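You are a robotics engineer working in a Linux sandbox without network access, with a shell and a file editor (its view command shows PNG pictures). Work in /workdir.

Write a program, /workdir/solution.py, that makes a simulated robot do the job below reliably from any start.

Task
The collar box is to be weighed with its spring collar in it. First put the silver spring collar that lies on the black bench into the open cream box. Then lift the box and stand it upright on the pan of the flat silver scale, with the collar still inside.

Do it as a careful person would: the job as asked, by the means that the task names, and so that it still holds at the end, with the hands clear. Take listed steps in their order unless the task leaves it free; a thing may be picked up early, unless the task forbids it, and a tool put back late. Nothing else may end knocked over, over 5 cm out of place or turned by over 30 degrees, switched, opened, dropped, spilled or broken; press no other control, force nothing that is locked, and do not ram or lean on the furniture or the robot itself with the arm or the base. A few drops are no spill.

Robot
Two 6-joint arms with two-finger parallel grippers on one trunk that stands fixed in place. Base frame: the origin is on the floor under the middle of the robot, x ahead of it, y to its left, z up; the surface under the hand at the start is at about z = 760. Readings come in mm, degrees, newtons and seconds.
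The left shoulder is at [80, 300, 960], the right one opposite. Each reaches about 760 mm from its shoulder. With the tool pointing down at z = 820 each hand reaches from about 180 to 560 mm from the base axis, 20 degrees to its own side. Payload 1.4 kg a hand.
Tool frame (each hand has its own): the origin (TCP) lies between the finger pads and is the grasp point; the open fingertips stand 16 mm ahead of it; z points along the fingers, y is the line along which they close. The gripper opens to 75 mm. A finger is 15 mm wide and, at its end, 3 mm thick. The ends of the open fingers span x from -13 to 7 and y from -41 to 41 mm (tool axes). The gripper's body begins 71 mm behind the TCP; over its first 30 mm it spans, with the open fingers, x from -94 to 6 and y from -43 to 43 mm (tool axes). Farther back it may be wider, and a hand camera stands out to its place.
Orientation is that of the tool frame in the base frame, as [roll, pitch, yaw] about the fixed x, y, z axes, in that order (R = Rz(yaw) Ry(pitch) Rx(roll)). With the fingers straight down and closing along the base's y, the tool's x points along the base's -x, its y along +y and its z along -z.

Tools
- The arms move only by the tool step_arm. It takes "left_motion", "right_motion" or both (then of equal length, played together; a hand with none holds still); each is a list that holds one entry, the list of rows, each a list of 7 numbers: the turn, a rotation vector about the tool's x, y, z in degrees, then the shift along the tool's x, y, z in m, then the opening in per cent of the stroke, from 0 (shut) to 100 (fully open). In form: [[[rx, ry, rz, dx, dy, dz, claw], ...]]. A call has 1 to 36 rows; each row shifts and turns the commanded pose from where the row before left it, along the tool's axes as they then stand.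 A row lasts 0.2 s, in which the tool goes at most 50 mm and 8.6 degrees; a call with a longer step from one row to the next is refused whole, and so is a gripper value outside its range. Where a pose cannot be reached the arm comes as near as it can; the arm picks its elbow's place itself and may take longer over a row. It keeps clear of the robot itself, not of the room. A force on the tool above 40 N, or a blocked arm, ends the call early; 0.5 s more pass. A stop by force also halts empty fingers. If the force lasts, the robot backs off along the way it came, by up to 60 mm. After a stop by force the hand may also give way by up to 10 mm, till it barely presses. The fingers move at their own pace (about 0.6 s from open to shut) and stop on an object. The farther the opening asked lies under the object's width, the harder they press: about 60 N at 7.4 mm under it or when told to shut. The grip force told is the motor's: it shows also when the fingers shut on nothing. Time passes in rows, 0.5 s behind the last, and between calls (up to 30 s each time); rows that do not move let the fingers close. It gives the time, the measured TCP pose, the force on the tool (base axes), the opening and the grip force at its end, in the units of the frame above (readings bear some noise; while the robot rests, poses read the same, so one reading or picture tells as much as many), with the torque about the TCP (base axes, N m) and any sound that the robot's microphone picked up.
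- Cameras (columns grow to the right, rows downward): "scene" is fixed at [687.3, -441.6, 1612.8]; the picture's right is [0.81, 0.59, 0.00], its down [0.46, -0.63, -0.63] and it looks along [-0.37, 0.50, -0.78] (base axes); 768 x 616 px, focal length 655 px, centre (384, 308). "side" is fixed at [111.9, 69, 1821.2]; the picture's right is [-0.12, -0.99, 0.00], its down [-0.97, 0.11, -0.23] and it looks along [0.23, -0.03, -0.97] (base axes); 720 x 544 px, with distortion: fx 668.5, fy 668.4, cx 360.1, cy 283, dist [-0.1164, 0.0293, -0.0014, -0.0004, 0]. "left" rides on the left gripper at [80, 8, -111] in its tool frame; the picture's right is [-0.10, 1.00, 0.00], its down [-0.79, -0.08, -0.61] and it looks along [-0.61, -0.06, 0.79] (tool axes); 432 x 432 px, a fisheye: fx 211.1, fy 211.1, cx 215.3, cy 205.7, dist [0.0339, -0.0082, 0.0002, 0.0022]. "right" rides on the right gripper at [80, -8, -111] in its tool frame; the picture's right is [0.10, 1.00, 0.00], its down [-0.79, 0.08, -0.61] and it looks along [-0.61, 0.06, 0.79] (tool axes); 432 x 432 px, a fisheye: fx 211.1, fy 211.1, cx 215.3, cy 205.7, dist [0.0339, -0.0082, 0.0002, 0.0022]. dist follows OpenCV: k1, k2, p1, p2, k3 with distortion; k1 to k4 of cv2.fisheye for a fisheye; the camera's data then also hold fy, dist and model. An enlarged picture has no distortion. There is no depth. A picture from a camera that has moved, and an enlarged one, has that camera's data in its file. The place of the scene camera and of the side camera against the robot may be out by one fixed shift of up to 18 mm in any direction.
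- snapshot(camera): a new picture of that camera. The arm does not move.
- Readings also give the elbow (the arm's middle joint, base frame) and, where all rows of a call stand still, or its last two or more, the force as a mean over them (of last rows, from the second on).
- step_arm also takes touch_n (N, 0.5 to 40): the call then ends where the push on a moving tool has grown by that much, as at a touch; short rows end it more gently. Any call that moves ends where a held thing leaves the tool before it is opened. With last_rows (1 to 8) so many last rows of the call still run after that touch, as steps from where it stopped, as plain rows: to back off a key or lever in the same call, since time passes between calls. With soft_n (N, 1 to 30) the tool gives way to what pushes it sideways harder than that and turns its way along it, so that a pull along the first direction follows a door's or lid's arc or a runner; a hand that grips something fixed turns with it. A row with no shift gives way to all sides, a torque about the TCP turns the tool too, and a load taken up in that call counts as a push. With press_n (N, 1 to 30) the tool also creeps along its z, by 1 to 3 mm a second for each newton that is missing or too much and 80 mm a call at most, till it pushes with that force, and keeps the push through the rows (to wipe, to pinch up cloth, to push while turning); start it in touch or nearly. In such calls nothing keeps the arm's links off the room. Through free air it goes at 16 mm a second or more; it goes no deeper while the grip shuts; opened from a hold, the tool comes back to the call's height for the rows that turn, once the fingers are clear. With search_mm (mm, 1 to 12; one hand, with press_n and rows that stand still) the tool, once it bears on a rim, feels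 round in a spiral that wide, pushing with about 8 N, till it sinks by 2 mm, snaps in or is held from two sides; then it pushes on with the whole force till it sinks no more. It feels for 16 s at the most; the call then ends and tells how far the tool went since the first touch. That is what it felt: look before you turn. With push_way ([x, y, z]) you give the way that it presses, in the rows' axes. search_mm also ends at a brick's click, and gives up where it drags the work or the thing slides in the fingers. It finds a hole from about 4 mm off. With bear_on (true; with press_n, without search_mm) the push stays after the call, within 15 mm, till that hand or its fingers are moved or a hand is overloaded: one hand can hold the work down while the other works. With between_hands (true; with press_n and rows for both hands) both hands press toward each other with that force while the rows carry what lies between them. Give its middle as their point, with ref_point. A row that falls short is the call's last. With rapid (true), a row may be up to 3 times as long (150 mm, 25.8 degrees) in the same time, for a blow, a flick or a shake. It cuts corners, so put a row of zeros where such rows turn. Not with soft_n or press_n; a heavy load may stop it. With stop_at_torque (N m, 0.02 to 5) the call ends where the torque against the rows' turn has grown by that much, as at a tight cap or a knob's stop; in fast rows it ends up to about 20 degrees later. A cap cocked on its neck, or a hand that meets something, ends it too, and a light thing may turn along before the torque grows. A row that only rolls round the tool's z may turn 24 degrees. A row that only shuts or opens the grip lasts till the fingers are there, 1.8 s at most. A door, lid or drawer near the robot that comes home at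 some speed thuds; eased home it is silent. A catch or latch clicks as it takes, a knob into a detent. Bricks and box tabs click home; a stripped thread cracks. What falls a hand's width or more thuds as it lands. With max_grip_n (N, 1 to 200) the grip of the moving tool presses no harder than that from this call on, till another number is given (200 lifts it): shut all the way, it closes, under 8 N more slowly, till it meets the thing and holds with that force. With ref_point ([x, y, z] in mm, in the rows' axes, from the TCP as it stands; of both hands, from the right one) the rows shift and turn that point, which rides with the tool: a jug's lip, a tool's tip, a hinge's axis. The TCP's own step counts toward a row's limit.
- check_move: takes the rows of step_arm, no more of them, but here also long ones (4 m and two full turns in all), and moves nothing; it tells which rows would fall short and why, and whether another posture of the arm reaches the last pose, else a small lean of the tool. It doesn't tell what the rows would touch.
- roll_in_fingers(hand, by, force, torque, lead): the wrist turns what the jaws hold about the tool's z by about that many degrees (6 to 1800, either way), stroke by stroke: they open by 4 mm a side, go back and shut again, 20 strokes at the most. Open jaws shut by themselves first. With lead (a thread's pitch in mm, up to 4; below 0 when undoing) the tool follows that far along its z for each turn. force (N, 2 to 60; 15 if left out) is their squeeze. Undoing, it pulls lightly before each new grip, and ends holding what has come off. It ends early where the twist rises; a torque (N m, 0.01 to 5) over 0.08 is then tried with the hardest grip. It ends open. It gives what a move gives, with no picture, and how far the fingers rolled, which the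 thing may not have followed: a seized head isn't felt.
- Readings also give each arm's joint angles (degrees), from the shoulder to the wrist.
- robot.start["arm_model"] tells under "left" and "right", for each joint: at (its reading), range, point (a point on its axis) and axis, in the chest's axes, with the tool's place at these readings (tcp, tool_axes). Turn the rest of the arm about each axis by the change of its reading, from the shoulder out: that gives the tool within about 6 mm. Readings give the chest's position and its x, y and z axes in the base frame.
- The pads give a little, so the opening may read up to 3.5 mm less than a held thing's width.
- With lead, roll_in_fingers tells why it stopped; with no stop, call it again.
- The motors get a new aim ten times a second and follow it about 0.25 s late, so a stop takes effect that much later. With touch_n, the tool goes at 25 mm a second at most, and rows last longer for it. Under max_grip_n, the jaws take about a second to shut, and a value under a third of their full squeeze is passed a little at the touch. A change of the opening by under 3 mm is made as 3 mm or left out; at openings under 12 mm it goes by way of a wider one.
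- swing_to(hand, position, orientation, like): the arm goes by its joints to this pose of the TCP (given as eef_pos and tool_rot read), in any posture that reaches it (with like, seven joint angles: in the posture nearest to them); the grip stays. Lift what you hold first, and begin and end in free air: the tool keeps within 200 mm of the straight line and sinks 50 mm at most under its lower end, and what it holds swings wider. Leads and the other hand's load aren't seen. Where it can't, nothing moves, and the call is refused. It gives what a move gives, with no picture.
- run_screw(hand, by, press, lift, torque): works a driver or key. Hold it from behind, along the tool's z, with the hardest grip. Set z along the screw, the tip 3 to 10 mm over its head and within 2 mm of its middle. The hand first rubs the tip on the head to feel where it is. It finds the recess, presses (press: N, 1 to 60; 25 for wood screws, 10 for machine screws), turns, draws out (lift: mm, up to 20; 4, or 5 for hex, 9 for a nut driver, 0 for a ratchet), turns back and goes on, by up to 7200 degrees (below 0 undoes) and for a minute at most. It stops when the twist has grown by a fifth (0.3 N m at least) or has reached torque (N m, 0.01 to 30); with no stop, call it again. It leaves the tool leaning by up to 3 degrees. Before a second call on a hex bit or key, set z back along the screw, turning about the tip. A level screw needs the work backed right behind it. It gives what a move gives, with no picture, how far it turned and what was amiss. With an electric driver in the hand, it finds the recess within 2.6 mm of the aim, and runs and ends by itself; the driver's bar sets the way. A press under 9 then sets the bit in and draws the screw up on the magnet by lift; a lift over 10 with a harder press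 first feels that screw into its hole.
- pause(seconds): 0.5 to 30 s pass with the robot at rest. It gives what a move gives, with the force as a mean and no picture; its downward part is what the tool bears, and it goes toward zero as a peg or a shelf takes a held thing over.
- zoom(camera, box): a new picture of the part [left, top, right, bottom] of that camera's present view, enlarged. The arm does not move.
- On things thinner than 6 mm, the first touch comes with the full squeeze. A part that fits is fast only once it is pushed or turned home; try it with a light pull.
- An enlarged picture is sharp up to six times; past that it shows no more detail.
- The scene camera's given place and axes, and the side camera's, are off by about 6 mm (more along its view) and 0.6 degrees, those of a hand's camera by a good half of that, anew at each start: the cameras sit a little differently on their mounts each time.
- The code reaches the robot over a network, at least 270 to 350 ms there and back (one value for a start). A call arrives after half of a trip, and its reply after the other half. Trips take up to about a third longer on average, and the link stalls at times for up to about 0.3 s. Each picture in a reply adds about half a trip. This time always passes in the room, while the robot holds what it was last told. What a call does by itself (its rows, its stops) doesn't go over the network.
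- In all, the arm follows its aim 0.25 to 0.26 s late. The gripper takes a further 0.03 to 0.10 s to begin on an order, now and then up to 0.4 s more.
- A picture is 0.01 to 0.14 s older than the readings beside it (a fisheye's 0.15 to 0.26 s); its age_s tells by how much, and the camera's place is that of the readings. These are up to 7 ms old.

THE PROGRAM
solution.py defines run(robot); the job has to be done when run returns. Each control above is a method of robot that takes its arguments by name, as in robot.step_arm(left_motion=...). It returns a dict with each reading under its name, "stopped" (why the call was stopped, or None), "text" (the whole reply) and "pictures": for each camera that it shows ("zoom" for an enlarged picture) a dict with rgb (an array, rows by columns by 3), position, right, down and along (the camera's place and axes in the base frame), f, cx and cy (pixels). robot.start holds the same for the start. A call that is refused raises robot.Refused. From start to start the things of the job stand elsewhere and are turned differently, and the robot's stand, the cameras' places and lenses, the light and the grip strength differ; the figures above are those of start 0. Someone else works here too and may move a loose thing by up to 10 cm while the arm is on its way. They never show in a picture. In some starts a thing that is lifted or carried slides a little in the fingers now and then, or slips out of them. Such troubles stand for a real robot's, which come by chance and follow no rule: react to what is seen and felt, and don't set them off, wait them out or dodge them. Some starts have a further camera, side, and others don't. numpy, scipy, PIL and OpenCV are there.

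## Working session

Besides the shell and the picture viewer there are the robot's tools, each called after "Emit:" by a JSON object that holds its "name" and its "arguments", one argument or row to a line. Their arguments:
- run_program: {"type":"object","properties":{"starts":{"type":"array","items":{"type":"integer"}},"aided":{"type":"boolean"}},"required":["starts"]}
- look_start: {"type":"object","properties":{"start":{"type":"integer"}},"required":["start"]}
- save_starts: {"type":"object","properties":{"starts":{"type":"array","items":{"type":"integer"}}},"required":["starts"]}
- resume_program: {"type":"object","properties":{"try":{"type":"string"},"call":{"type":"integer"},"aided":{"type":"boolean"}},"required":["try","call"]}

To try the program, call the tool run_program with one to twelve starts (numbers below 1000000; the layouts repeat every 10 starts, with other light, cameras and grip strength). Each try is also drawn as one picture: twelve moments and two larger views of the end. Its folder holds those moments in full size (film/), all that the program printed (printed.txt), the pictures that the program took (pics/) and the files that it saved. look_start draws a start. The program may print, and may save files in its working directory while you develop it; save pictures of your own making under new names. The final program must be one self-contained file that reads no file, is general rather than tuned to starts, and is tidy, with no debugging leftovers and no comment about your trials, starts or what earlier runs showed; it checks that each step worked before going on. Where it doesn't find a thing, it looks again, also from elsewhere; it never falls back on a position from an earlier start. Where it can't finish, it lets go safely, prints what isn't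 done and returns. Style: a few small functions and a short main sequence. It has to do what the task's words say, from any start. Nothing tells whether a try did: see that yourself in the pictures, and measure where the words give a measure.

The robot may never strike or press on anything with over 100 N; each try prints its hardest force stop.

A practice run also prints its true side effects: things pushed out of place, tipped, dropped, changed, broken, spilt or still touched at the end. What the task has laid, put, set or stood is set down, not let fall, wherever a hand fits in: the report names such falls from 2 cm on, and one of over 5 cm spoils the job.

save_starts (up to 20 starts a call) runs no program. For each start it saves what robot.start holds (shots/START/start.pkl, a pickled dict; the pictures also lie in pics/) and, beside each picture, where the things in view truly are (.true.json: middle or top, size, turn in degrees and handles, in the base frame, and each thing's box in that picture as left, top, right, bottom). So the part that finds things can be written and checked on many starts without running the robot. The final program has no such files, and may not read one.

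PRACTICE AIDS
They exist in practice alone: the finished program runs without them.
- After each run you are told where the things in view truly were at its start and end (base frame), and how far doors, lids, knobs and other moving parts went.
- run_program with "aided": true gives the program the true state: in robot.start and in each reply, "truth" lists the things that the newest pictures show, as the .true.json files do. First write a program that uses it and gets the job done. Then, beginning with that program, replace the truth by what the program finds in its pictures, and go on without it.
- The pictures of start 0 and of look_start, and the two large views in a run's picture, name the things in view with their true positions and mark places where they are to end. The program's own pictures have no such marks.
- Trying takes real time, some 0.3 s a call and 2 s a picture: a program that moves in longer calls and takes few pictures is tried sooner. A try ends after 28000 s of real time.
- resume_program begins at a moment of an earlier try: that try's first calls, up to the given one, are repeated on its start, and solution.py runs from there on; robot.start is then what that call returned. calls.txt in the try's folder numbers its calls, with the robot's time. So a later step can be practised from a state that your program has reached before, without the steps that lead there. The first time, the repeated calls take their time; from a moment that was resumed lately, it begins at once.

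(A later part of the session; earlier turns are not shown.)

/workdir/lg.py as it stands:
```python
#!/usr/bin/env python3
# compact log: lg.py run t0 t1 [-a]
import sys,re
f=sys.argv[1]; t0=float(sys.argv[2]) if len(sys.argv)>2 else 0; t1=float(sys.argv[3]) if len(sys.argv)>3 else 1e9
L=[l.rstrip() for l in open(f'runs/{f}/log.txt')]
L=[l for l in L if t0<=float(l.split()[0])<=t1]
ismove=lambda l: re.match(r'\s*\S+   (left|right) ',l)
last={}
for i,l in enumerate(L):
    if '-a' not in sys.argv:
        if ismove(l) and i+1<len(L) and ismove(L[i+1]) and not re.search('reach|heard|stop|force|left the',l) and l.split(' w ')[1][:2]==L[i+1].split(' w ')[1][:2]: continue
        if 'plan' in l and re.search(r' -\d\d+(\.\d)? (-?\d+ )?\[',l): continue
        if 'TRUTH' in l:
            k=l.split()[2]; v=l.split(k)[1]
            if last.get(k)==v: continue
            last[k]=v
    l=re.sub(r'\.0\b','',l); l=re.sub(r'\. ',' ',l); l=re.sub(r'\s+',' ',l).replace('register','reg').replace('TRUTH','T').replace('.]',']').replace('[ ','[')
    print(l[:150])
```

```bash
cd /workdir && sed -n 520,1100p dev.py
```

```text
        home = self.reachable(tool(290, side * 360, BENCH + 270, side * 15))
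        if apart(self.pose(), home)[0] > 40:
            self.travel(home, within=30)

    def grip(self, opening):
        """Open or shut the fingers; gives the width that they reach."""
        self.opening = opening
        if opening:
            self.collar, self.taken_at = None, None
        self.send(np.zeros((3, 6)))
        return self.reading("width")

    def holds(self):
        """Whether something is still between the fingers, given a moment to shut on it again."""
        if self.taken_at is not None and self.reading("gripper_force") < 10:
            self.grip(0)
        if self.reading("width") < 2:
            self.collar, self.taken_at = None, None
        return self.taken_at is not None

    def calibrated(self, picture, read, width, doubt):
        """This hand's picture with its true camera pose; learns the readings' error from the bench."""
        picture, error = moved(prepared(picture), read @ self.mount @ inv(read)), self.as_true(read) @ inv(read)
        mask_hand(picture, read, width)
        error = register(moved(picture, error), self.cell.reference, doubt) @ error
        wrist = wrist_frame(self.hand, read)
        self.shift = frame(*(error @ wrist - wrist)[:3, 3])
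        self.skew = inv(wrist) @ inv(self.shift) @ error @ wrist
        return moved(picture, error)

    def look(self):
        reply = self.cell.robot.snapshot(camera=self.hand)
        DBG.truth(reply) #DBG
        return self.calibrated(reply["pictures"][self.hand], self.read(), self.reading("width"), 6)


class Cell:
    """The robot with its arms, the scene camera and the poses of the things as last seen."""

    def __init__(self, robot):
        self.robot, self.readings, self.things = robot, robot.start, {}
        DBG.rig = type('R', (), {'now': property(lambda s: self.readings)})() #DBG
        self.scene_error, self.reference = np.eye(4), None
        self.arms = [Arm(self, hand) for hand in ("right", "left")]

    def scene(self, near=None, radius=0):
        """A new picture of the scene camera, enlarged round a pose if one is given."""
        if near is None:
            picture = self.robot.snapshot(camera="scene")["pictures"]["scene"]
        else:
            size = np.array(self.reference["grey"].shape[::-1])
            half = np.minimum(radius * self.reference["f"] / norm(near[:3, 3] - self.reference["position"]), size / 2)
            middle = project(self.reference, near[:3, 3] + 40 * UP).clip(half, size - half)
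            reply = self.robot.zoom(camera="scene", box=[int(v) for v in (*(middle - half), *(middle + half))])
            DBG.truth(reply) #DBG
            picture = reply["pictures"]["zoom"]
        picture = moved(prepared(picture), self.scene_error)
        for arm in self.arms:
            mask_balls(picture, arm.balls(arm.pose(), arm.opening))
        return picture

    def park(self, but=None):
        for arm in self.arms:
            if arm is not but:
                arm.park()


# ---------------------------------------------------------------- finding the things

DOUBT = {"box": (6, 6, 8, 2, 3, 3), "scale": (4, 4, 2, 2, 0, 0), "collar": (4, 4, 1.5, 4, 0, 0)}


def round_about(pose, mm=130):
    return pose[:2, 3] + np.array([[-mm], [mm]])


def stayed(pose, expected):
    distance, angle = apart(pose, expected)
    return distance < 20 and angle < 10


def calibrate(cell):
    """Park the arms; set the scene camera by the box's size, the hands' cameras by the fingers and the bench."""
    first = [(cell.robot.start["pictures"][arm.hand], arm.read(), arm.reading("width")) for arm in cell.arms]
    cell.park()
    cell.reference = cell.scene()
    guess, = sweep(cell.reference, "box", WORK_AREA, BENCH)
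    box, match = fit(cell.scene(guess, 260), "box", guess, (8, 8, 15, 2, 0, 0))
    if match > GOOD_MATCH:
        cell.scene_error = frame(z=BENCH - box[2, 3])
        cell.reference = moved(cell.reference, cell.scene_error)
    for arm, (picture, read, width) in zip(cell.arms, first):
        arm.mount = inv(fit(prepared(picture), "fingers", read, (3, 2.5, 4, 0, 0, 0))[0]) @ read
        arm.calibrated(picture, read, width, 22)


def spot(cell, picture, name, area, least=GOOD_MATCH, enlarge=False):
    """Look for a thing within an area of a picture; keeps its pose and tells whether it was there."""
    def unblocked(view):
        return view if name == "box" or "box" not in cell.things else without_box(view, cell.things["box"])

    facing, fits = heading(cell.things.get(name, np.eye(4))[:3, 0]), []
    for guess in sweep(unblocked(picture), name, area, BENCH, facing, 3):
        fits.append(fit(unblocked(cell.scene(guess, 220) if enlarge else picture), name, guess, DOUBT[name]))
        if fits[-1][1] > GOOD_MATCH + 0.2:
            break
    pose, match = max(fits, key=lambda found: found[1])
    if match > least:
        cell.things[name] = pose
    return match > least


def find(cell, name):
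    """Look for a thing with the scene camera, then with the hands from several places."""
    cell.park()
    if spot(cell, cell.scene(), name, WORK_AREA, enlarge=True):
        return
    for arm in cell.arms[::1 if name == "collar" else -1]:
        side = np.sign(SHOULDER[arm.hand][1])
        for x, y in ((400, 300), (520, 300), (420, 120), (400, 430)):
            view, box = arm.reachable(tool(x, side * y, BENCH + 150)), cell.things.get("box")
            if box is None or gap_outside(box, arm.balls(view, arm.opening, arm.collar)) < 40:
                view = raised(view, 110)
            arm.travel(view, within=30)
            if spot(cell, arm.look(), name, WORK_AREA, GOOD_MATCH + 0.1):
                return arm.park()
        arm.park()
    raise GiveUp(f"the {name} was not found")


def box_stayed(cell, picture):
    """Check the box with the scene camera and in a hand's picture; tells whether it stands as expected."""
    expected = cell.things["box"]
    seen = spot(cell, cell.scene(expected, 300), "box", round_about(expected))
    if not stayed(cell.things["box"], expected):
        return False
    pose, match = fit(picture, "box", cell.things["box"], (5, 5, 4, 1.5, 1, 1))
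    if match > GOOD_MATCH:
        cell.things["box"] = pose
    elif not seen:
        find(cell, "box")
    return seen or match > GOOD_MATCH


def follow_scale(cell, picture):
    """Keep the scale's pose unless the picture clearly shows it elsewhere."""
    known = cell.things["scale"]
    _, match = fit(without_box(picture, cell.things["box"]), "scale", known, DOUBT["scale"])
    if match < GOOD_MATCH + 0.1:
        spot(cell, picture, "scale", round_about(known), max(GOOD_MATCH, match + 0.15))


def collar_in_box(cell, first):
    """Look into the box for the collar, with one hand and, failing that, with the other."""
    for arm in sorted(cell.arms, key=lambda arm: arm is not first):
        box = cell.things["box"]
        view = frame(*box[:3, 3], heading(box[:3, 3] - SHOULDER[arm.hand])) @ tool(-30, 0, BOX_HEIGHT + 70)
        if arm.slack(arm.reachable(view)) < 0:
            continue
        arm.travel(view, within=30)
        picture = arm.look()
        box, _ = fit(picture, "box", box, DOUBT["box"])
        guess, = sweep(within_box(picture, box), "collar", round_about(box, 110), box[2, 3] + BOX_FLOOR)
        _, match = fit(within_box(picture, box), "collar", guess, (4, 4, 4, 4, 6, 6))
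        DBG.log('NOTE in box %.2f' % match) #DBG
        arm.park()
        if match > GOOD_MATCH:
            return True
    return False


# ---------------------------------------------------------------- the collar

RING_WIDTH, RELEASE = 60, 70


def collar_grip(turn, lean, roll):
    """The tool's pose in the collar's frame: astride the ring, with the fingertips just over the bench."""
    tip = frame(np.clip(lean / 4 - 3, -12, 6), 0, 16)
    return frame(yaw=turn) @ tool(0, 0, 3.5, 0, lean, roll) @ inv(tip)


def resting(box, held, x, y, yaw, lean, roll):
    """A tool pose in the box, as low as the held collar and the fingertips allow."""
    pose = tool(x, y, 0, yaw, lean, roll)
    balls = np.concatenate([placed(pose @ held, COLLAR_BALLS), placed(pose, hand_balls(RELEASE)[:8])], -2)
    return box @ raised(pose, BOX_FLOOR - (balls[..., 2] - balls[..., 3]).min(-1))


def room(arm, gap, box, pose, opening, held=None):
    """The mm that a pose has to spare: to the box, to the bench and to the arm's limits."""
    balls = arm.balls(pose, opening, held)
    body = balls[..., 8:len(hand_balls(0)), :]
    return np.min([gap(box, balls), (body[..., 2] - body[..., 3]).min(-1) - BENCH, arm.slack(pose) + 8], 0)


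def drop_score(arm, box, held, *values):
    """How roomy a way of laying the collar on the box's floor is, less for one that lays it askew."""
    pose = resting(box, held, *values)
    askew = apply(inv(box) @ pose @ held, [(14, 0, 11)])[..., 0, 2] - 11 - BOX_FLOOR
    return np.minimum(room(arm, gap_inside, box, pose, RELEASE, held), np.minimum(25, 32 - 2 * askew)) - 0.2 * askew


def box_ends(arm, box):
    """The turns of the tool in the box's frame that lay the hand lengthwise in it."""
    toward = heading(box[:3, 3] - SHOULDER[arm.hand]) - heading(box[:3, 0])
    return [end for end in (0, 180) if abs(wrap(end - toward)) < 118]


def plan_pick(cell):
    """The room to spare, and the arm and grip with which the collar is best picked up and laid in."""
    collar, box, plans = cell.things["collar"], cell.things["box"], []
    for arm, flip in itertools.product(cell.arms, (0, 180)):
        def score(turn, lean, roll, *drop):
            grip = collar_grip(flip + turn, lean, roll)
            return np.min([room(arm, gap_outside, box, collar @ grip, STROKE), 55 - 2 * abs(turn), 30 - 4 * abs(roll),
                           85 - 1.5 * abs(lean - 10), drop_score(arm, box, inv(grip), *drop)], 0) - 0.03 * abs(lean - 15)

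        for end in box_ends(arm, box) if norm(collar[:2, 3] - SHOULDER[arm.hand][:2]) < 800 else ():
            values, margin = search(score, [0, 25, 0, 0, 0, end, 25, 0], [12, 15, 3, 35, 15, 10, 18, 10], 600, 14)
            plans.append((margin, arm, collar_grip(flip + values[0], *values[1:3])))
            DBG.log('pick plan', arm.hand, flip, end, round(margin, 1), np.round(values)) #DBG
    if not plans:
        raise GiveUp("the collar is out of reach")
    return max(plans, key=lambda plan: plan[0])


def plan_drop(arm, box):
    """The tool's way, in the box's frame, from over the box down to where the collar lies on its floor."""
    values, margin = max((search(lambda *v: drop_score(arm, box, arm.collar, *v),
                                 [0, 0, end, 25, 0], [35, 15, 10, 18, 10], 500, 10) for end in box_ends(arm, box)),
                         key=lambda found: found[1])
    way = [resting(box, arm.collar, *values)]
    while gap_outside(box, arm.balls(way[-1], RELEASE, arm.collar)) < 30:
        def score(x, y, *turn):
            pose = nudged(way[-1], x, y, 25, *turn)
            effort = 0.004 * (x * x + y * y) + 0.01 * np.square(turn).sum(0)
            return room(arm, gap_inside, box, pose, RELEASE, arm.collar).clip(max=30) - effort

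        x, y, *turn = search(score, np.zeros(5), [6, 6, 3, 4, 4], 200, 5)[0]
        way.append(nudged(way[-1], x, y, 25, *turn))
    DBG.log('drop plan', round(margin, 1), np.round(values), np.round(room(arm, gap_inside, box, np.array(way), RELEASE, arm.collar))) #DBG
    return inv(box) @ np.array(way[::-1])


def approach_collar(cell, arm, grip):
    """Bring the hand over the collar and look; tells whether it lies as expected."""
    expected, arm.opening = cell.things["collar"], STROKE
    cell.park(but=arm)
    arm.travel(raised(expected @ grip @ frame(z=-50), 40))
    if not spot(cell, arm.look(), "collar", round_about(expected)):
        find(cell, "box")
        find(cell, "collar")
        return False
    return stayed(cell.things["collar"], expected)


def pick_collar(cell, arm, grip):
    """Go down astride the ring, shut and lift; tells whether the collar is in the hand."""
    goal = cell.things["collar"] @ grip
    free = all(arm.settle([raised(goal, mm)], 10, 2) for mm in (32, 22)) and arm.move([goal], 6) and arm.move([goal])
    if free and arm.pose()[2, 3] < goal[2, 3] + 8 and abs(arm.grip(0) - RING_WIDTH) < 9:
        arm.collar, arm.taken_at = inv(grip), goal
    else:
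        arm.grip(STROKE)
    arm.move([arm.reachable(raised(goal, 70))], 12)
    return arm.holds()


def collar_stayed(arm, picture):
    """See how the collar sits in the hand; tells whether that is as expected."""
    expected = arm.pose() @ arm.collar
    seen, match = fit(picture, "collar", expected, (4, 1.5, 4, 4, 10, 2))
    DBG.log('NOTE held', DBG.p(inv(expected) @ seen), '%.2f' % match) #DBG
    if match > GOOD_MATCH:
        arm.collar = inv(arm.pose()) @ seen
    return stayed(arm.pose() @ arm.collar, expected)


def bring_collar_over_box(cell, arm):
    """Gives the way down into the box, or None if the collar has slipped out."""
    collar_stayed(arm, arm.look())
    for _ in range(5):
        way = plan_drop(arm, cell.things["box"])
        arrived = arm.travel(cell.things["box"] @ way[0])
        if not arm.holds():
            return None
        picture = arm.look()
        if all([arrived, collar_stayed(arm, picture), box_stayed(cell, picture)]):
            return cell.things["box"] @ way
        if not arm.holds():
            return None
    raise GiveUp("the collar could not be brought over the box")


def lay_collar(arm, way):
    """Lower the held collar onto the box's floor, open and draw the hand out."""
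    all(arm.settle(part, 12, within) for part, within in zip(np.array_split(way, 3), (3, 3, 2)))
    DBG.truth(arm.cell.robot.snapshot(camera='scene')) #DBG
    arm.grip(RELEASE)
    arm.move([pose for pose in way[::-1] if pose[2, 3] > arm.pose()[2, 3] + 10] or way[:1], 12)


def put_collar_in_box(cell):
    find(cell, "box")
    find(cell, "collar")
    box_moves = 0
    for _ in range(10):
        margin, arm, grip = plan_pick(cell)
        if margin < 8 and box_moves < 2 and bring_box_nearer(cell):
            box_moves += 1
        elif not approach_collar(cell, arm, grip):
            continue
        elif pick_collar(cell, arm, grip):
            way = bring_collar_over_box(cell, arm)
            if way is not None:
                lay_collar(arm, way)
            if collar_in_box(cell, arm):
                del cell.things["collar"]
                return
        find(cell, "box")
        find(cell, "collar")
    raise GiveUp("the collar could not be put into the box")


# ---------------------------------------------------------------- the box

CARRY_HEIGHT, GRIP_DEPTH = 40, 28


def box_grip(wall, flip, along, lean):
    """The tool's pose in the box's frame when it pinches a long wall."""
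    return frame(yaw=wall) @ frame(along, 91, BOX_HEIGHT - GRIP_DEPTH, roll=-5) @ tool(yaw=flip, lean=lean)


def aloft(box):
    """The box's pose, level and at the height at which it is carried."""
    return frame(*box[:2, 3], BENCH + CARRY_HEIGHT, heading(box[:3, 0]))


def plan_carry(cell, base, cost, stretch):
    """The slack in reach, and the best arm, grip and goal (in the frame of base) for moving the box.

    cost judges the goals; the first grasp may lie out of easy reach by stretch mm.
    """
    start, yaw, plans = aloft(cell.things["box"]), heading((inv(base) @ cell.things["box"])[:3, 0]), []
    for arm, wall, flip in itertools.product(cell.arms, (0, 180), (0, 180)):
        def slack(along, lean, x, y, turn):
            grip, goal = box_grip(wall, flip, along, lean), base @ frame(x, y, CARRY_HEIGHT, yaw + turn)
            halfway = nudged(start, *(goal[..., :3, 3] - start[:3, 3]).T / 2, turn / 2)
            camera = gap_outside(np.eye(4), placed(grip, hand_balls(40)[8:]))
            return np.min([arm.slack(start @ grip) + stretch, arm.slack(halfway @ grip) + stretch / 2,
                           arm.slack(goal @ grip), 3 * camera - 10], 0)

        def score(along, lean, x, y, turn):
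            strain = arm.slack(start @ box_grip(wall, flip, along, lean)).clip(max=15)
            return (2 * slack(along, lean, x, y, turn).clip(max=18) + 0.3 * strain - 0.006 * along ** 2
                    - 0.03 * abs(lean - 20) - 0.05 * abs(turn) - cost(frame(x, y, 0, yaw + turn)))

        values, merit = search(score, [0, 20, 15, 0, 0], [25, 20, 25, 25, 50], 500, 12)
        DBG.log('carry plan', arm.hand, wall, flip, round(merit), round(float(slack(*values))), np.round(values)) if merit > -150 else 0 #DBG
        goal = frame(*values[2:4], 0, yaw + values[4])
        plans.append((merit, slack(*values), arm, box_grip(wall, flip, *values[:2]), goal))
    return max(plans, key=lambda plan: plan[0])[1:]


def grasp_box(cell, arm, grip):
    """Pinch the box's wall; tells whether it is in the hand."""
    cell.park(but=arm)
    arm.opening = 50
    if not (arm.travel(raised(cell.things["box"] @ grip, GRIP_DEPTH + 50)) and box_stayed(cell, arm.look())):
        return False
    goal = cell.things["box"] @ grip
    if arm.settle([arm.reachable(raised(goal, mm)) for mm in (GRIP_DEPTH + 25, 0)], 12) and 4 < arm.grip(0) < 20:
        arm.taken_at = arm.pose()
        return True
    let_go(arm, 50)
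    return False


def let_go(arm, opening):
    arm.grip(opening)
    arm.move([arm.reachable(raised(arm.pose(), mm)) for mm in (GRIP_DEPTH + 25, GRIP_DEPTH + 60)], 12)


def carry_box(cell, arm, grip, destination):
    """Lift the box and stand it at destination(picture), which may change with what is seen on the way."""
    origin = cell.things["box"]
    target = aloft(origin)
    for _ in range(16):
        arm.settle([arm.reachable(target @ grip)], 10, within=6)
        if not arm.holds():
            break
        expected = arm.pose() @ inv(grip)
        picture = cell.scene(expected, 330)
        seen, match = fit(picture, "box", expected, (5, 5, 7, 2, 3, 3))
        box = cell.things["box"] = seen if match > GOOD_MATCH else expected
        place = destination(picture)
        grip = inv(box) @ arm.pose()
        DBG.log('grip', DBG.p(grip, 1)) #DBG
        if arm.slack(aloft(place) @ grip) < -15:
            place = origin
        if stayed(box, aloft(place)):
            if arm.settle([arm.reachable(raised(place, 10) @ grip)], 8, within=3):
                arm.move([arm.reachable(raised(place, -3) @ grip)], 5, unload=True)
            break
        sagging = apply(box, EDGES["box"][:, 0])[:, 2].min() < BENCH + SCALE_HEIGHT + 8
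        target = aloft(box if sagging else steps([box, aloft(place)], 85, 30)[1])
    else:
        put_back(arm)
    let_go(arm, 50)


def bring_box_nearer(cell):
    """Stand the box where both arms reach it well; tells whether that is anywhere else than now."""
    if "scale" not in cell.things:
        find(cell, "scale")
    handy = frame(max(470, cell.things["scale"][0, 3] - 70), 0, BENCH)
    others = [(apply(cell.things[name], EDGES[name][::3, 0]), wanted)
              for name, wanted in (("scale", 15), ("collar", 70)) if name in cell.things]

    def cost(goal):
        crowding = sum((wanted - outside(apply(inv(handy @ goal), points), *BOX_RIM).min(-1)).clip(0)
                       for points, wanted in others)
        askew = abs(wrap(2 * (heading(goal[..., :3, 0]) - 10))) / 2
        return 0.15 * norm(goal[..., :2, 3], axis=-1) + 0.3 * askew + 3 * crowding + 3 * (-goal[..., 0, 3]).clip(0)

    slack, arm, grip, goal = plan_carry(cell, handy, cost, 90)
    distance, angle = apart(handy @ goal, cell.things["box"])
    if slack < -10 or (distance < 35 and angle < 20):
        return False
    if grasp_box(cell, arm, grip):
        carry_box(cell, arm, grip, lambda picture: handy @ goal)
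    return True


def button_gap(box):
    """The mm between the tare button and the foot of a box whose pose is given in the scale's frame."""
    return outside(apply(inv(box), [TARE_BUTTON])[..., 0, :], *BOX_FOOT) - 9


def off_pan(box):
    """How badly a box pose in the scale's frame misses the pan's middle or crowds the tare button."""
    return 0.02 * np.square(box[..., :2, 3] - PAN_MIDDLE[:2]).sum(-1) + 3 * (20 - button_gap(box)).clip(0)


def box_on_scale(cell):
    box = inv(cell.things["scale"]) @ cell.things["box"]
    DBG.log('on scale?', DBG.p(box), 'button', round(button_gap(box))) #DBG
    centred = norm(box[:2, 3] - PAN_MIDDLE[:2]) < 40
    return centred and tilt(box) < 3.5 and box[2, 3] > SCALE_HEIGHT / 2 and button_gap(box) > 0


def stand_box_on_scale(cell):
    def destination(picture):
        follow_scale(cell, picture)
        follow_scale(cell, arm.look())
        return cell.things["scale"] @ raised(on_pan, SCALE_HEIGHT)

    find(cell, "box")
    find(cell, "scale")
    for _ in range(7):
        slack, arm, grip, on_pan = plan_carry(cell, cell.things["scale"], off_pan, 25)
        if (slack > 8 or not bring_box_nearer(cell)) and grasp_box(cell, arm, grip):
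            carry_box(cell, arm, grip, destination)
        find(cell, "box")
        follow_scale(cell, cell.scene(cell.things["scale"], 300))
        if box_on_scale(cell):
            return
    raise GiveUp("the box could not be stood on the scale")


# ---------------------------------------------------------------- the job

def put_back(arm):
    """Bring what the hand holds back to where it was taken from."""
    arm.travel(raised(arm.taken_at, CARRY_HEIGHT))
    arm.settle([arm.taken_at], 8)


def clear_away(cell):
    for arm in cell.arms:
        if arm.holds():
            put_back(arm)
            let_go(arm, STROKE)
    cell.park()


def run(robot):
    cell = Cell(robot)
    left_to_do = ["putting the collar into the box", "standing the box on the scale"]
    try:
        calibrate(cell)
        put_collar_in_box(cell)
        left_to_do.pop(0)
        stand_box_on_scale(cell)
    except (GiveUp, robot.Refused) as trouble:
        print(f"Not done: {' and '.join(left_to_do)} ({trouble})")
        clear_away(cell)
    DBG.log('end') #DBG
```

```bash
cd /workdir; diff t/final_v3.py <(grep -v '#DBG$' dev.py) | head -150; grep -h "pick plan" runs/009_start16/log.txt | head -20; echo; grep -h "pick plan" runs/008_start1[34]/log.txt | head
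```

```text
180a181,186
> def mask_balls(picture, balls):
>     radii = picture["f"] * (balls[:, 3] + 8) / norm(balls[:, :3] - picture["position"], axis=1)
>     for centre, radius in zip(project(picture, balls[:, :3]), radii):
>         cv2.circle(picture["clear"], centre.astype(int), int(radius), 0, -1)
> 
> 
182,186c188,198
<     """The picture with the box masked out."""
<     shell = np.vstack([outline(x + 5, y + 5, radius, z, 10)[:, 0] for (x, y, radius), z in
<                        ((BOX_RIM, BOX_HEIGHT), (BOX_RIM, BOX_HEIGHT - 20), (BOX_LATCHES, 140), (BOX_FOOT, 0))])
<     hull = cv2.convexHull(project(picture, apply(box, shell)).astype(np.int32))
<     return {**picture, "clear": cv2.fillConvexPoly(picture["clear"].copy(), hull, 0)}
---
>     """The picture with the box masked out, patch by patch of its floor and walls."""
>     rim = outline(*np.add(BOX_RIM, 5), 0, 15)[:, 0]
>     sizes, heights = np.r_[0, 0.4, np.linspace(0.85, 1.03, 8)], np.r_[0, 0, np.linspace(0, BOX_HEIGHT + 2, 8)]
>     rings = apply(box, rim * sizes[:, None, None] + heights[:, None, None] * UP)
>     onward = np.roll(rings, 1, 1)
>     patches = np.stack([rings[:-1], rings[1:], onward[1:], onward[:-1]], 2).reshape(-1, 4, 3)
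>     ahead = ((patches - picture["position"]) @ picture["along"]).min(1) > 0
>     clear = picture["clear"].copy()
>     for patch in project(picture, patches[ahead]):
>         cv2.fillConvexPoly(clear, patch.astype(np.int32), 0)
>     return {**picture, "clear": clear}
346c358
<     """For a pose as read: the slack to the arm's limits in mm, the last joint's angle, balls round the wrist."""
---
>     """For a pose as read: the slack to the arm's limits in mm, the last joint's angle, balls round the arm."""
361,364c373,378
<     back = -np.cos(slope)[..., None] * radial - np.sin(slope)[..., None] * UP
<     centres = np.concatenate([apply(wrist, [(40, 0, 0), (75, 0, 0)]),
<                               joint[..., None, :] + np.array([[0], [50], [110]]) * back[..., None, :]], -2)
<     return slack, twist, with_radii(centres, [36, 40, 48, 36, 36])
---
>     elbow, crook = (joint - length * (np.cos(angle)[..., None] * radial + np.sin(angle)[..., None] * UP)
>                     for length, angle in ((forearm, slope), (245, slope - 0.2)))
>     fore = joint[..., None, :] + np.array([[0], [0.2], [0.45], [0.7], [0.95]]) * (crook - joint)[..., None, :]
>     upper = SHOULDER[hand] + np.linspace([0], [1], 5) * (elbow - SHOULDER[hand])[..., None, :]
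>     centres = np.concatenate([apply(wrist, [(40, 0, 0), (75, 0, 0)]), fore, upper], -2)
>     return slack, twist, with_radii(centres, [36, 40, 48, 40, 40, 40, 45, 45, 40, 40, 40, 48])
448c462
<         """Balls round the hand, the wrist and the collar, if its pose in the tool frame is given."""
---
>         """Balls round the hand, the arm and the collar, if its pose in the tool frame is given."""
554c568,571
<         return moved(prepared(picture), self.scene_error)
---
>         picture = moved(prepared(picture), self.scene_error)
>         for arm in self.arms:
>             mask_balls(picture, arm.balls(arm.pose(), arm.opening))
>         return picture
  6.1 pick plan right 0 0 -21.2 [-30.  15.  -2.  14. -33.  -8.  15.  -2.]
  6.1 pick plan right 180 0 -21.2 [ 12.  15.  -2.  22. -15.  23.  15.  -2.]
  6.1 pick plan left 0 0 -18.6 [ 12. -22.   3. -79.   3.   3. -20.  -0.]
  6.1 pick plan left 180 0 -17.5 [-25.  29.  -5.  33.  22.  11.  29.  -5.]
 54.3 pick plan right 0 0 -21.6 [-32.  15.  -0.   7.  -9. -33.  15.  -0.]
 54.3 pick plan right 180 0 -21.6 [-2. 15.  3. 23.  1.  1. 15.  3.]
 54.3 pick plan left 0 0 -19.5 [ 12. -10.   9. -48.   6.  18.  -9.   6.]
 54.3 pick plan left 180 0 -18.9 [-22.  28.  -6.  35.  -1. -16.  28.  -6.]

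  6.2 pick plan right 0 0 -19.0 [-37.  -4.  -7.  25.   5. -29.  23.   8.]
  6.2 pick plan right 180 0 17.2 [ 1. 35.  3. 57.  2. -1. 34.  2.]
  6.2 pick plan left 0 0 -38.6 [ 12. -16.  17. -24. -28.  -0.  13. -19.]
  6.2 pick plan left 180 0 -10.3 [-14.  45. -10.  28.   3. -17.  33.  -2.]
  6.2 pick plan right 0 0 1.0 [25. 14.  2. 13. 19. 17. 27. 21.]
  6.2 pick plan right 180 0 14.7 [ 2. 42.  1. 60.  9.  6. 45.  6.]
  6.2 pick plan left 0 0 7.3 [17. 17.  5.  8. -4. 18. 12.  4.]
  6.2 pick plan left 180 0 3.3 [-18.  -0.  -4.   8.   8. -15.   8.  -3.]
```

```bash
cd /workdir && ./lg.py 009_start12 0 120 | cut -c1-230
```

```text
 0 to [290 -360 1030 | -15 5 0]
 2.9 right 11 [292 -360 1029 | -14.8 4.6 0] F [4 -1 2] w 75 0
 2.9 to [290 360 1030 | 15 5 -0]
 6 left 11 [293 360 1030 | 14.8 5.2 0.2] F [4 0 3] w 75 0.2
 6 T collar [503, -215, 771] 180 0 759
 6 T box [476, 19, 848] 180 0 760
 6 T scale [530, 255, 769] -90 0 760
 6 fit 1 box [468 12 760 | 0 0 0] -> [475 7 769 | -1.1 0 0] 0.84 zoom vis 1.00
 6 fit 2 fingers [398 -301 884 | 179.9 0.2 179.6] -> [396 -300 892 | 179.9 0.2 179.6] 0.57 hand vis 1.00
 6 reg [-7.2 -9.5 0 -3.7 0.1 2.6] 332 331
 6 fit 3 fingers [397 302 886 | -179.9 0.2 179.7] -> [396 304 883 | -179.9 0.2 179.7] 0.75 hand vis 1.00
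 6 reg [-6.4 -9.7 -2.2 -1.7 -1.9 -0.9] 207 206
 6 fit 4 box [472 8 760 | 0 0 0] -> [471 8 757 | -0.8 0.8 -0.4] 0.88 zoom vis 1.00
 6 fit 5 collar [530 -220 760 | 177.1 0 0] -> [533 -219 760 | 179.4 0 0] 0.83 zoom vis 1.00
 6 fit 6 scale [529 238 760 | -1.3 0 0] -> [529 238 760 | -0.6 0 0] 0.80 zoom vis 0.69
 6 carry plan right 0 0 24 18 [-20 41 1 -0 12]
 6 carry plan right 180 180 40 30 [0 20 0 0 11]
 6 carry plan left 0 0 40 50 [-0 20 0 -0 11]
 6 carry plan left 180 180 32 18 [19 41 1 2 -3]
 6 to [502 -192 855 | -24.7 46.5 -11.5]
 29 left 5 [501 -279 932 | 2.9 54 -44.8] F [-5 5 1] w 75 0 stopped in row 5 (left hand): the arm was blocked (hand on something outside); the commande
 29 T box [481, 25, 849] 177 0 760
 29 reg [0 0.1 -5.2 0.8 0.7 -0.1] 168 166
 29 fit 7 collar [536 -222 760 | -144 0 0] -> [535 -220 758 | -140.7 0 0] 0.48 hand vis 0.76
 29 fit 8 collar [548 -162 760 | -6.5 0 0] -> [546 -164 760 | 1.8 0 0] 0.15 hand vis 0.45
 29 fit 9 collar [646 -154 760 | 11.1 0 0] -> [644 -147 760 | 8.6 0 0] 0.13 hand vis 0.78
 29 carry plan right 0 0 24 18 [-21 41 1 -3 12]
 29 carry plan right 180 180 40 28 [-0 20 0 0 11]
 29 carry plan left 0 0 40 50 [-0 20 0 -0 11]
 29 carry plan left 180 180 31 18 [20 40 0 2 -5]
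 29 to [290 360 1031 | 15 8 0.2]
 40.9 left 36 [301 338 1065 | 13.1 11.3 1.7] F [-0 -2 -2] w 75 0.1 ['left hand out of reach, approached as far as the arm can: row 36 (row 36: joint 4
 42.1 left 2 [293 362 1036 | 14.7 8.2 0.9] F [2 0 2] w 75 0.1
 42.1 to [540 -204 868 | -109.4 -19.5 49.5]
 53.4 right 23 [538 -206 1001 | -86.2 -32.8 97.7] F [1 0 2] w 75 0.1 ['right hand out of reach, approached as far as the arm can: row 12 (row 12: join
 54.6 right 9 [541 -206 980 | -87.8 -32.3 94.9] F [-4 -1 4] w 75 0.1 ['right hand out of reach, approached as far as the arm can: row 2 (row 2: joint 
 55.7 right 9 [544 -205 976 | -88 -32.4 94.5] F [-3 -1 3] w 75 0 ['right hand out of reach, approached as far as the arm can: row 1 (row 1: joint 4, 6
 55.7 T box [480, 26, 848] 177 0 760
 55.7 reg [8.4 2.3 -8.6 -1.3 0.4 -2.3] 104 103
 55.7 fit 10 collar [535 -225 760 | 173.9 0 0] -> [533 -224 760 | 173.9 0 0] 0.67 hand vis 0.89
 55.7 carry plan right 0 0 26 18 [-20 41 0 -0 11]
 55.7 carry plan right 180 180 40 31 [-0 20 0 0 11]
 55.7 carry plan left 0 0 40 50 [-0 20 0 0 11]
 55.7 carry plan left 180 180 31 18 [22 41 2 4 -3]
 55.7 to [290 -360 1030 | -15 6.1 0.4]
 60.2 right 36 [551 -205 971 | -89.4 -30.1 94.3] F [-2 -1 2] w 75 0 ['right hand out of reach, approached as far as the arm can: row 1 (row 1: joint 4
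 69 right 13 [310 -229 795 | -40.2 26.1 19.9] F [2 0 -2] w 75 0.1 ["right hand out of reach, approached as far as the arm can: row 7 (row 7: the arm w
 70.1 right 11 [310 -229 795 | -40.2 26.1 19.9] F [1 0 -1] w 75 0.1 ["right hand out of reach, approached as far as the arm can: row 1 (row 1: the arm
 70.1 to [504 -195 856 | -30.7 48.3 -10.1]
 81.5 left 1 [505 -195 849 | -30.9 48.1 -9.7] F [5 -5 -0] w 75 0.2
 81.5 reg [-1.3 2.7 0.1 -0.5 -0.3 1.5] 150 149
 81.5 fit 11 collar [533 -219 760 | -178.8 0 0] -> [534 -221 760 | 179.8 0 0] 0.66 hand vis 1.00
 81.5 to [529 -216 811 | -26.4 42.5 -7.8]
 84.5 left 6 [516 -203 848 | -29.7 47.2 -8.4] F [-2 2 1] w 75 0 ['left hand out of reach, approached as far as the arm can: row 3 (row 3: the arm is s
 87.6 left 2 [531 -216 808 | -21.9 51.9 -13.4] F [-7 7 1] w 75 0
 87.6 to [529 -216 801 | -26.4 42.5 -7.8]
 98.1 left 4 [517 -207 793 | -22.8 51.6 -13.1] F [7 -7 -1] w 75 0.1
 98.1 to [290 -360 1030 | -15 6.1 0.4]
 99.2 right 24 [309 -229 795 | -40 26.1 19.8] F [2 0 -1] w 75 0.1 ["right hand out of reach, approached as far as the arm can: row 1 (row 1: the arm w
101.6 right 17 [303 -225 779 | -34.7 11.3 11.5] F [-1 0 2] w 75 0 stopped in row 8 (right hand): the force on the tool passed its limit at 64 N (the r
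101.6 to [290 360 1030 | 15 7 0.1]
112.6 left 3 [293 370 1032 | 15.2 5.5 1.3] F [3 0 3] w 75 0.1
112.6 T box [474, 31, 848] 173 0 760
112.6 fit 12 box [468 16 760 | -9.8 0 0] -> [470 19 757 | -7.8 0.7 -0.5] 0.87 zoom vis 1.00
112.6 to [290 -360 1030 | -15 6.1 0.4]
118.6 right 17 [286 -359 1026 | -15.3 7.6 1.2] F [-4 1 -3] w 75 0
118.6 fit 13 collar [532 -220 760 | 178.3 0 0] -> [533 -220 760 | 179 0 0] 0.82 zoom vis 1.00
118.6 carry plan right 0 0 16 18 [-16 41 0 -0 19]
118.6 carry plan right 180 0 2 18 [24 -9 1 13 -18]
118.6 carry plan right 180 180 39 38 [3 21 0 0 17]
118.6 carry plan left 0 0 40 50 [0 20 0 0 18]
118.6 carry plan left 180 180 32 20 [18 40 1 2 0]
118.6 to [501 -194 856 | -22.8 47.8 -11.5]
```

```bash
cd /workdir && cat tp.py; cat sm.py; cat dbg.py; cat mk.sh; ./lg.py 009_start18 25 100 | cut -c1-200
```

```text
import os,pickle,time,sys
os.environ['OMP_NUM_THREADS']='1';os.environ['OPENBLAS_NUM_THREADS']='1'
from lib import truth,start
import dev
exec(open('dbg.py').read(),dev.__dict__)
from dev import *
np.set_printoptions(suppress=True,precision=1,linewidth=160)
dev.DBG.log=classmethod(lambda c,*a:print('   ',*a) if '-v' in sys.argv else 0)
P=dev.DBG.p
def layout(i):
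    t=truth(i);c=t['spring collar'];b=t['A-marked box'];k=t['kitchen scale']
    cell=Cell(type('R',(),{'start':start(i)}))
    cell.things=dict(collar=frame(*c['centre'][:2],BENCH,c['yaw'])@frame(-32,0,0),box=frame(*b['centre'][:2],BENCH,b['yaw']),scale=frame(*k['centre'][:2],BENCH,k['yaw']+90))
    return cell
dev.grasp_box=lambda *a:True
def fake(cell,arm,grip,dest): cell.things['box']=dest(None)
dev.carry_box=fake
def job(a):
    i,name,d,turn=a; cell=layout(i); T=cell.things
    T[name]=nudged(T[name],100*np.cos(np.radians(d)),100*np.sin(np.radians(d)),0,turn)
    for n,w in(('collar',8),('scale',-12)):
        if outside(apply(inv(T['box']@frame()),apply(T[n],EDGES[n][:,0])),*BOX_RIM).min()<w-12*(n=='collar'): return '  -   '
    out=''
    m=plan_pick(cell)[0]; out='%d'%m
    if m<8 and bring_box_nearer(cell): out+='>%d'%plan_pick(cell)[0]
    del T['collar']
    if name!='collar':
        s=plan_carry(cell,T['scale'],off_pan,25)[0]; out+='/%d'%s
        if s<=8 and bring_box_nearer(cell): out+='>%d'%plan_carry(cell,T['scale'],off_pan,25)[0]
    return out.center(6)
if __name__=='__main__':
    import multiprocessing as mp
    with mp.Pool(2) as pool:
        for name in sys.argv[1].split(','):
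            for i in range(10): print(name,i,*pool.map(job,[(i,name,d,0) for d in range(0,360,60)]),flush=True)
#!/usr/bin/env python3
# summary of runs: sm.py 007
import sys,re,glob
for d in sorted(glob.glob(f'runs/{sys.argv[1]}_start*'),key=lambda d:int(d.split('start')[1])):
    try: L=[l.rstrip() for l in open(d+'/log.txt')]
    except Exception as e: print(d,e); continue
    out=[];last={};held=None;lastw={}
    for l in L:
        t=l.split()[0]
        m=re.match(r'\s*\S+   (left|right) \d+ \[(.*?)\] F \[(.*?)\] w (\S+) (\S+)(.*)',l)
        if m:
            h,w,g,rest=m[1],float(m[4]),float(m[5]),m[6].strip()
            F=[float(x) for x in m[3].split()]
            if g>20 and held is None: held=h; out.append(f'{t}:G{h[0]}{w:.0f}')
            elif held==h and (g<20 or abs(w-lastw[h])>2.5):
                out.append(f'{t}:w{w:.0f}/{g:.0f}')
                if g<20: held=None; last={k:v for k,v in last.items() if k=='scale'}
            lastw[h]=w
            if rest: out.append(f'{t}:!{rest[:70]}')
            if sum(f*f for f in F)**.5>20: out.append(f'{t}:F{sum(f*f for f in F)**.5:.0f}')
        elif 'TRUTH' in l:
            k=l.split()[2]; p=eval(l[l.index('['):l.index(']')+1]); yaw=float(l.split(']')[1].split()[0])
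            if k in last and (held is None or k=='scale') and max(abs(a-b) for a,b in zip(p,last[k][0]))>2.5:
                out.append(f'{t}:MOVED {k} {[round(a-b) for a,b in zip(p,last[k][0])]} {yaw-last[k][1]:.0f}')
            if held is None or k=='scale': last[k]=(p,yaw)
        elif re.search('on scale|wires|drop plan|NOTE',l): out.append(t+':'+re.sub(r'\s+',' ',' '.join(l.split()[1:]).split(' [')[0] if 'drop' in l else ' '.join(l.split()[1:])))
    print(d.split('/')[1],L[-1].split()[0],'|',' '.join(out)[:900])

class DBG:
    n = 0; f = None; rig = None; recs = []
    @classmethod
    def log(c, *a):
        if c.f is None: c.f = open('log.txt', 'w')
        print('%5.1f' % (c.rig.now['clock'] if c.rig else 0), *a, file=c.f, flush=True)
    @staticmethod
    def p(T, tool=False):
        if T is None: return 'None'
        R = T[:3, :3] @ (np.diag([-1., 1, -1]) if tool else np.eye(3))
        r, p, y = Rotation.from_matrix(R).as_euler('xyz', degrees=True)
        return '[%.0f %.0f %.0f | %.1f %.1f %.1f]' % (*T[:3, 3], y, -p if tool else p, r)
    @classmethod
    def fit(c, name, pics, E, project, apply, a, b, match, spread, vis):
        c.n += 1
        ims = []
        for p in pics:
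            im = p['rgb'][:, :, ::-1].copy(); im[p['clear'] < .5] //= 2
            for T, col in ((a, (255, 0, 0)), (b, (0, 0, 255))):
                for u in project(p, apply(T, E[:, 0])):
                    if abs(u).max() < 1e4: cv2.circle(im, (int(round(u[0])), int(round(u[1]))), 1, col, -1)
            ims.append(cv2.resize(im, (im.shape[1] * 432 // im.shape[0], 432), interpolation=cv2.INTER_AREA))
        cv2.imwrite('fit%02d_%s.jpg' % (c.n, name), np.hstack(ims))
        import pickle
        pickle.dump((name, [{k: (v > .5 if k == 'clear' else v) for k, v in p.items() if k != 'grey'} for p in pics], a, b, spread), open('fit%02d.pkl' % c.n, 'wb'))
        c.log('fit', c.n, name, c.p(a), '->', c.p(b), '%.2f' % match, 'hand' if pics[-1].get('model') else 'zoom', 'vis %.2f' % vis)
    @classmethod
    def truth(c, reply):
        for t in reply.get('truth') or []:
            if 'size' in t and 'centre' in t and t['name'].split()[-1] in ('box', 'collar', 'scale') and 'soft' not in t['name']:
                s = (t['name'].split()[-1], t['centre'], t['yaw'], t['tilt'], t['foot_top_z'][0])
                if s not in c.recs[-6:]: c.recs.append(s); c.log('      TRUTH', *s)
#!/bin/bash
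cd /workdir
if [ "$1" = final ]; then grep -v '#DBG$' dev.py > solution.py; else cat dev.py dbg.py > solution.py; fi
python3 -c "import ast;ast.parse(open('solution.py').read())"
 28.2 right 1 [419 -150 903 | 8.8 16.7 -6.3] F [-1 -1 0] w 50 0
 30.1 right 3 [419 -150 902 | 8.9 16.3 -6.5] F [-3 -1 0] w 8.3 57.2
 30.1 to [420 -151 949 | 8.5 16.9 -5.3]
 33.1 right 2 [419 -149 948 | 8.2 16.5 -4.7] F [2 1 -4] w 8.1 56.9
 33.1 T box [420, -232, 890] -173 2 797
 33.1 fit 9 box [427 -238 799 | 6.8 0.3 0.5] -> [424 -232 803 | 6.6 -0.5 2.7] 0.80 zoom vis 0.89
 33.1 grip [6 90 141 | 2.4 15.9 -7.6]
 33.1 to [411 -72 941 | 24.4 15.9 -7.7]
 37.4 right 1 [411 -71 941 | 24.7 16 -7.9] F [-7 -7 -6] w 8.1 57.1
 37.4 T box [438, -155, 887] -158 1 797
 37.4 fit 10 box [440 -157 800 | 22.3 -0.1 -0.3] -> [441 -160 801 | 22.1 0 -0.5] 0.80 zoom vis 0.91
 37.4 grip [6 92 140 | 2.4 16 -7.3]
 37.4 to [404 -6 941 | 39.9 16 -7.4]
 40.3 right 7 [405 -9 941 | 39.6 16.1 -7.8] F [-6 -6 -6] w 8.1 57.1
 40.3 T box [453, -84, 886] -143 1 795
 40.3 fit 11 box [457 -87 801 | 37 -0.1 -0.5] -> [457 -91 801 | 37.1 0.4 -0.9] 0.83 zoom vis 0.94
 40.3 grip [7 95 141 | 2.2 16.5 -6.9]
 40.3 to [402 23 941 | 47.2 16.5 -7]
 42.5 right 4 [401 21 941 | 47.3 16.5 -7.3] F [-5 -5 -4] w 8.1 56.8
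 42.5 T box [458, -46, 884] -135 1 795
 42.5 fit 12 box [463 -52 801 | 44.9 0.1 -0.3] -> [460 -51 799 | 44.9 0.2 -0] 0.81 zoom vis 0.94
 42.5 grip [9 93 142 | 2.4 16.7 -7.2]
 42.5 to [401 56 942 | 55.2 16.7 -7.4]
 45 right 4 [403 56 941 | 55.2 16.6 -7.2] F [-8 -11 -7] w 8.1 57.1
 45 T collar [450, -442, 771] -127 0 759
 45 T box [469, -3, 884] -128 1 794
 45 T scale [430, -2, 769] -90 0 760
 45 fit 13 box [472 -7 800 | 52.9 0.1 -0] -> [473 -9 800 | 52.7 0.2 -0.4] 0.82 zoom vis 0.95
 45 grip [9 95 142 | 2.4 16.8 -6.8]
 45 to [400 57 912 | 55.2 16.7 -7]
 47.4 right 4 [402 58 923 | 55.5 17.1 -8] F [5 6 6] w 8.1 57 ['heard: click']
 52.2 right 8 [403 58 921 | 55.5 18.7 -7.9] F [0 0 7] w 8.1 57.1
 56.4 right 8 [401 56 980 | 55.5 20.6 -8] F [-0 -2 -1] w 50.6 0
 56.4 to [290 -361 1029 | -15 4 -0.2]
 61.7 right 22 [292 -361 1036 | -15 5.5 -0.7] F [2 1 1] w 50.6 0
 61.7 T box [473, 1, 866] -129 0 778
 61.7 fit 14 box [456 8 760 | 52.7 0 0] -> [476 -3 781 | 51.1 -0.4 -0.2] 0.79 zoom vis 1.00
 61.7 fit 15 collar [468 -410 760 | -124.8 0 0] -> [467 -412 760 | -126.4 0 0] 0.83 zoom vis 1.00
 61.7 to [483 -401 859 | -134.5 -18 50.5]
 75 right 36 [469 -401 1040 | -127.4 -14.4 50.3] F [-0 -1 2] w 75.1 0 ['right hand out of reach, approached as far as the arm can: row 26 (row 26: joi
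 80.4 right 12 [357 -388 861 | -133.7 -7.5 39.4] F [-1 -1 1] w 75.1 0 ['right hand out of reach, approached as far as the arm can: row 4 (row 4: joint
 81.7 right 6 [354 -387 838 | -133.4 -8.7 41.4] F [0 -0 4] w 75.1 0 ['right hand out of reach, approached as far as the arm can: row 2 (row 2: joint 6
 81.7 reg [2.3 2.3 1 -0.5 -0.1 0.1] 127 121
 81.7 fit 16 collar [470 -417 760 | -130.8 0 0] -> [466 -414 760 | -127 0 0] 0.66 hand vis 1.00
 81.7 to [468 -411 811 | -136.5 15 0.9]
 86.8 right 13 [324 -382 784 | -130 19 18.2] F [1 2 4] w 75.1 0 stopped in row 13 (right hand): the force on the tool passed its limit at 46 N (the re
 88.2 right 3 [324 -381 785 | -129.9 19 18.2] F [1 2 6] w 74.9 0
 90.2 right 17 [315 -380 787 | -129.7 14.9 21.5] F [-3 1 7] w 75.1 0.1 stopped in row 7 (right hand): the force on the tool passed its limit at 54 N (
 90.2 to [290 -361 1030 | -15 3 -0.2]
 98.3 right 36 [303 -374 1027 | -85.6 16.6 12.3] F [-2 3 -5] w 75.1 0
```

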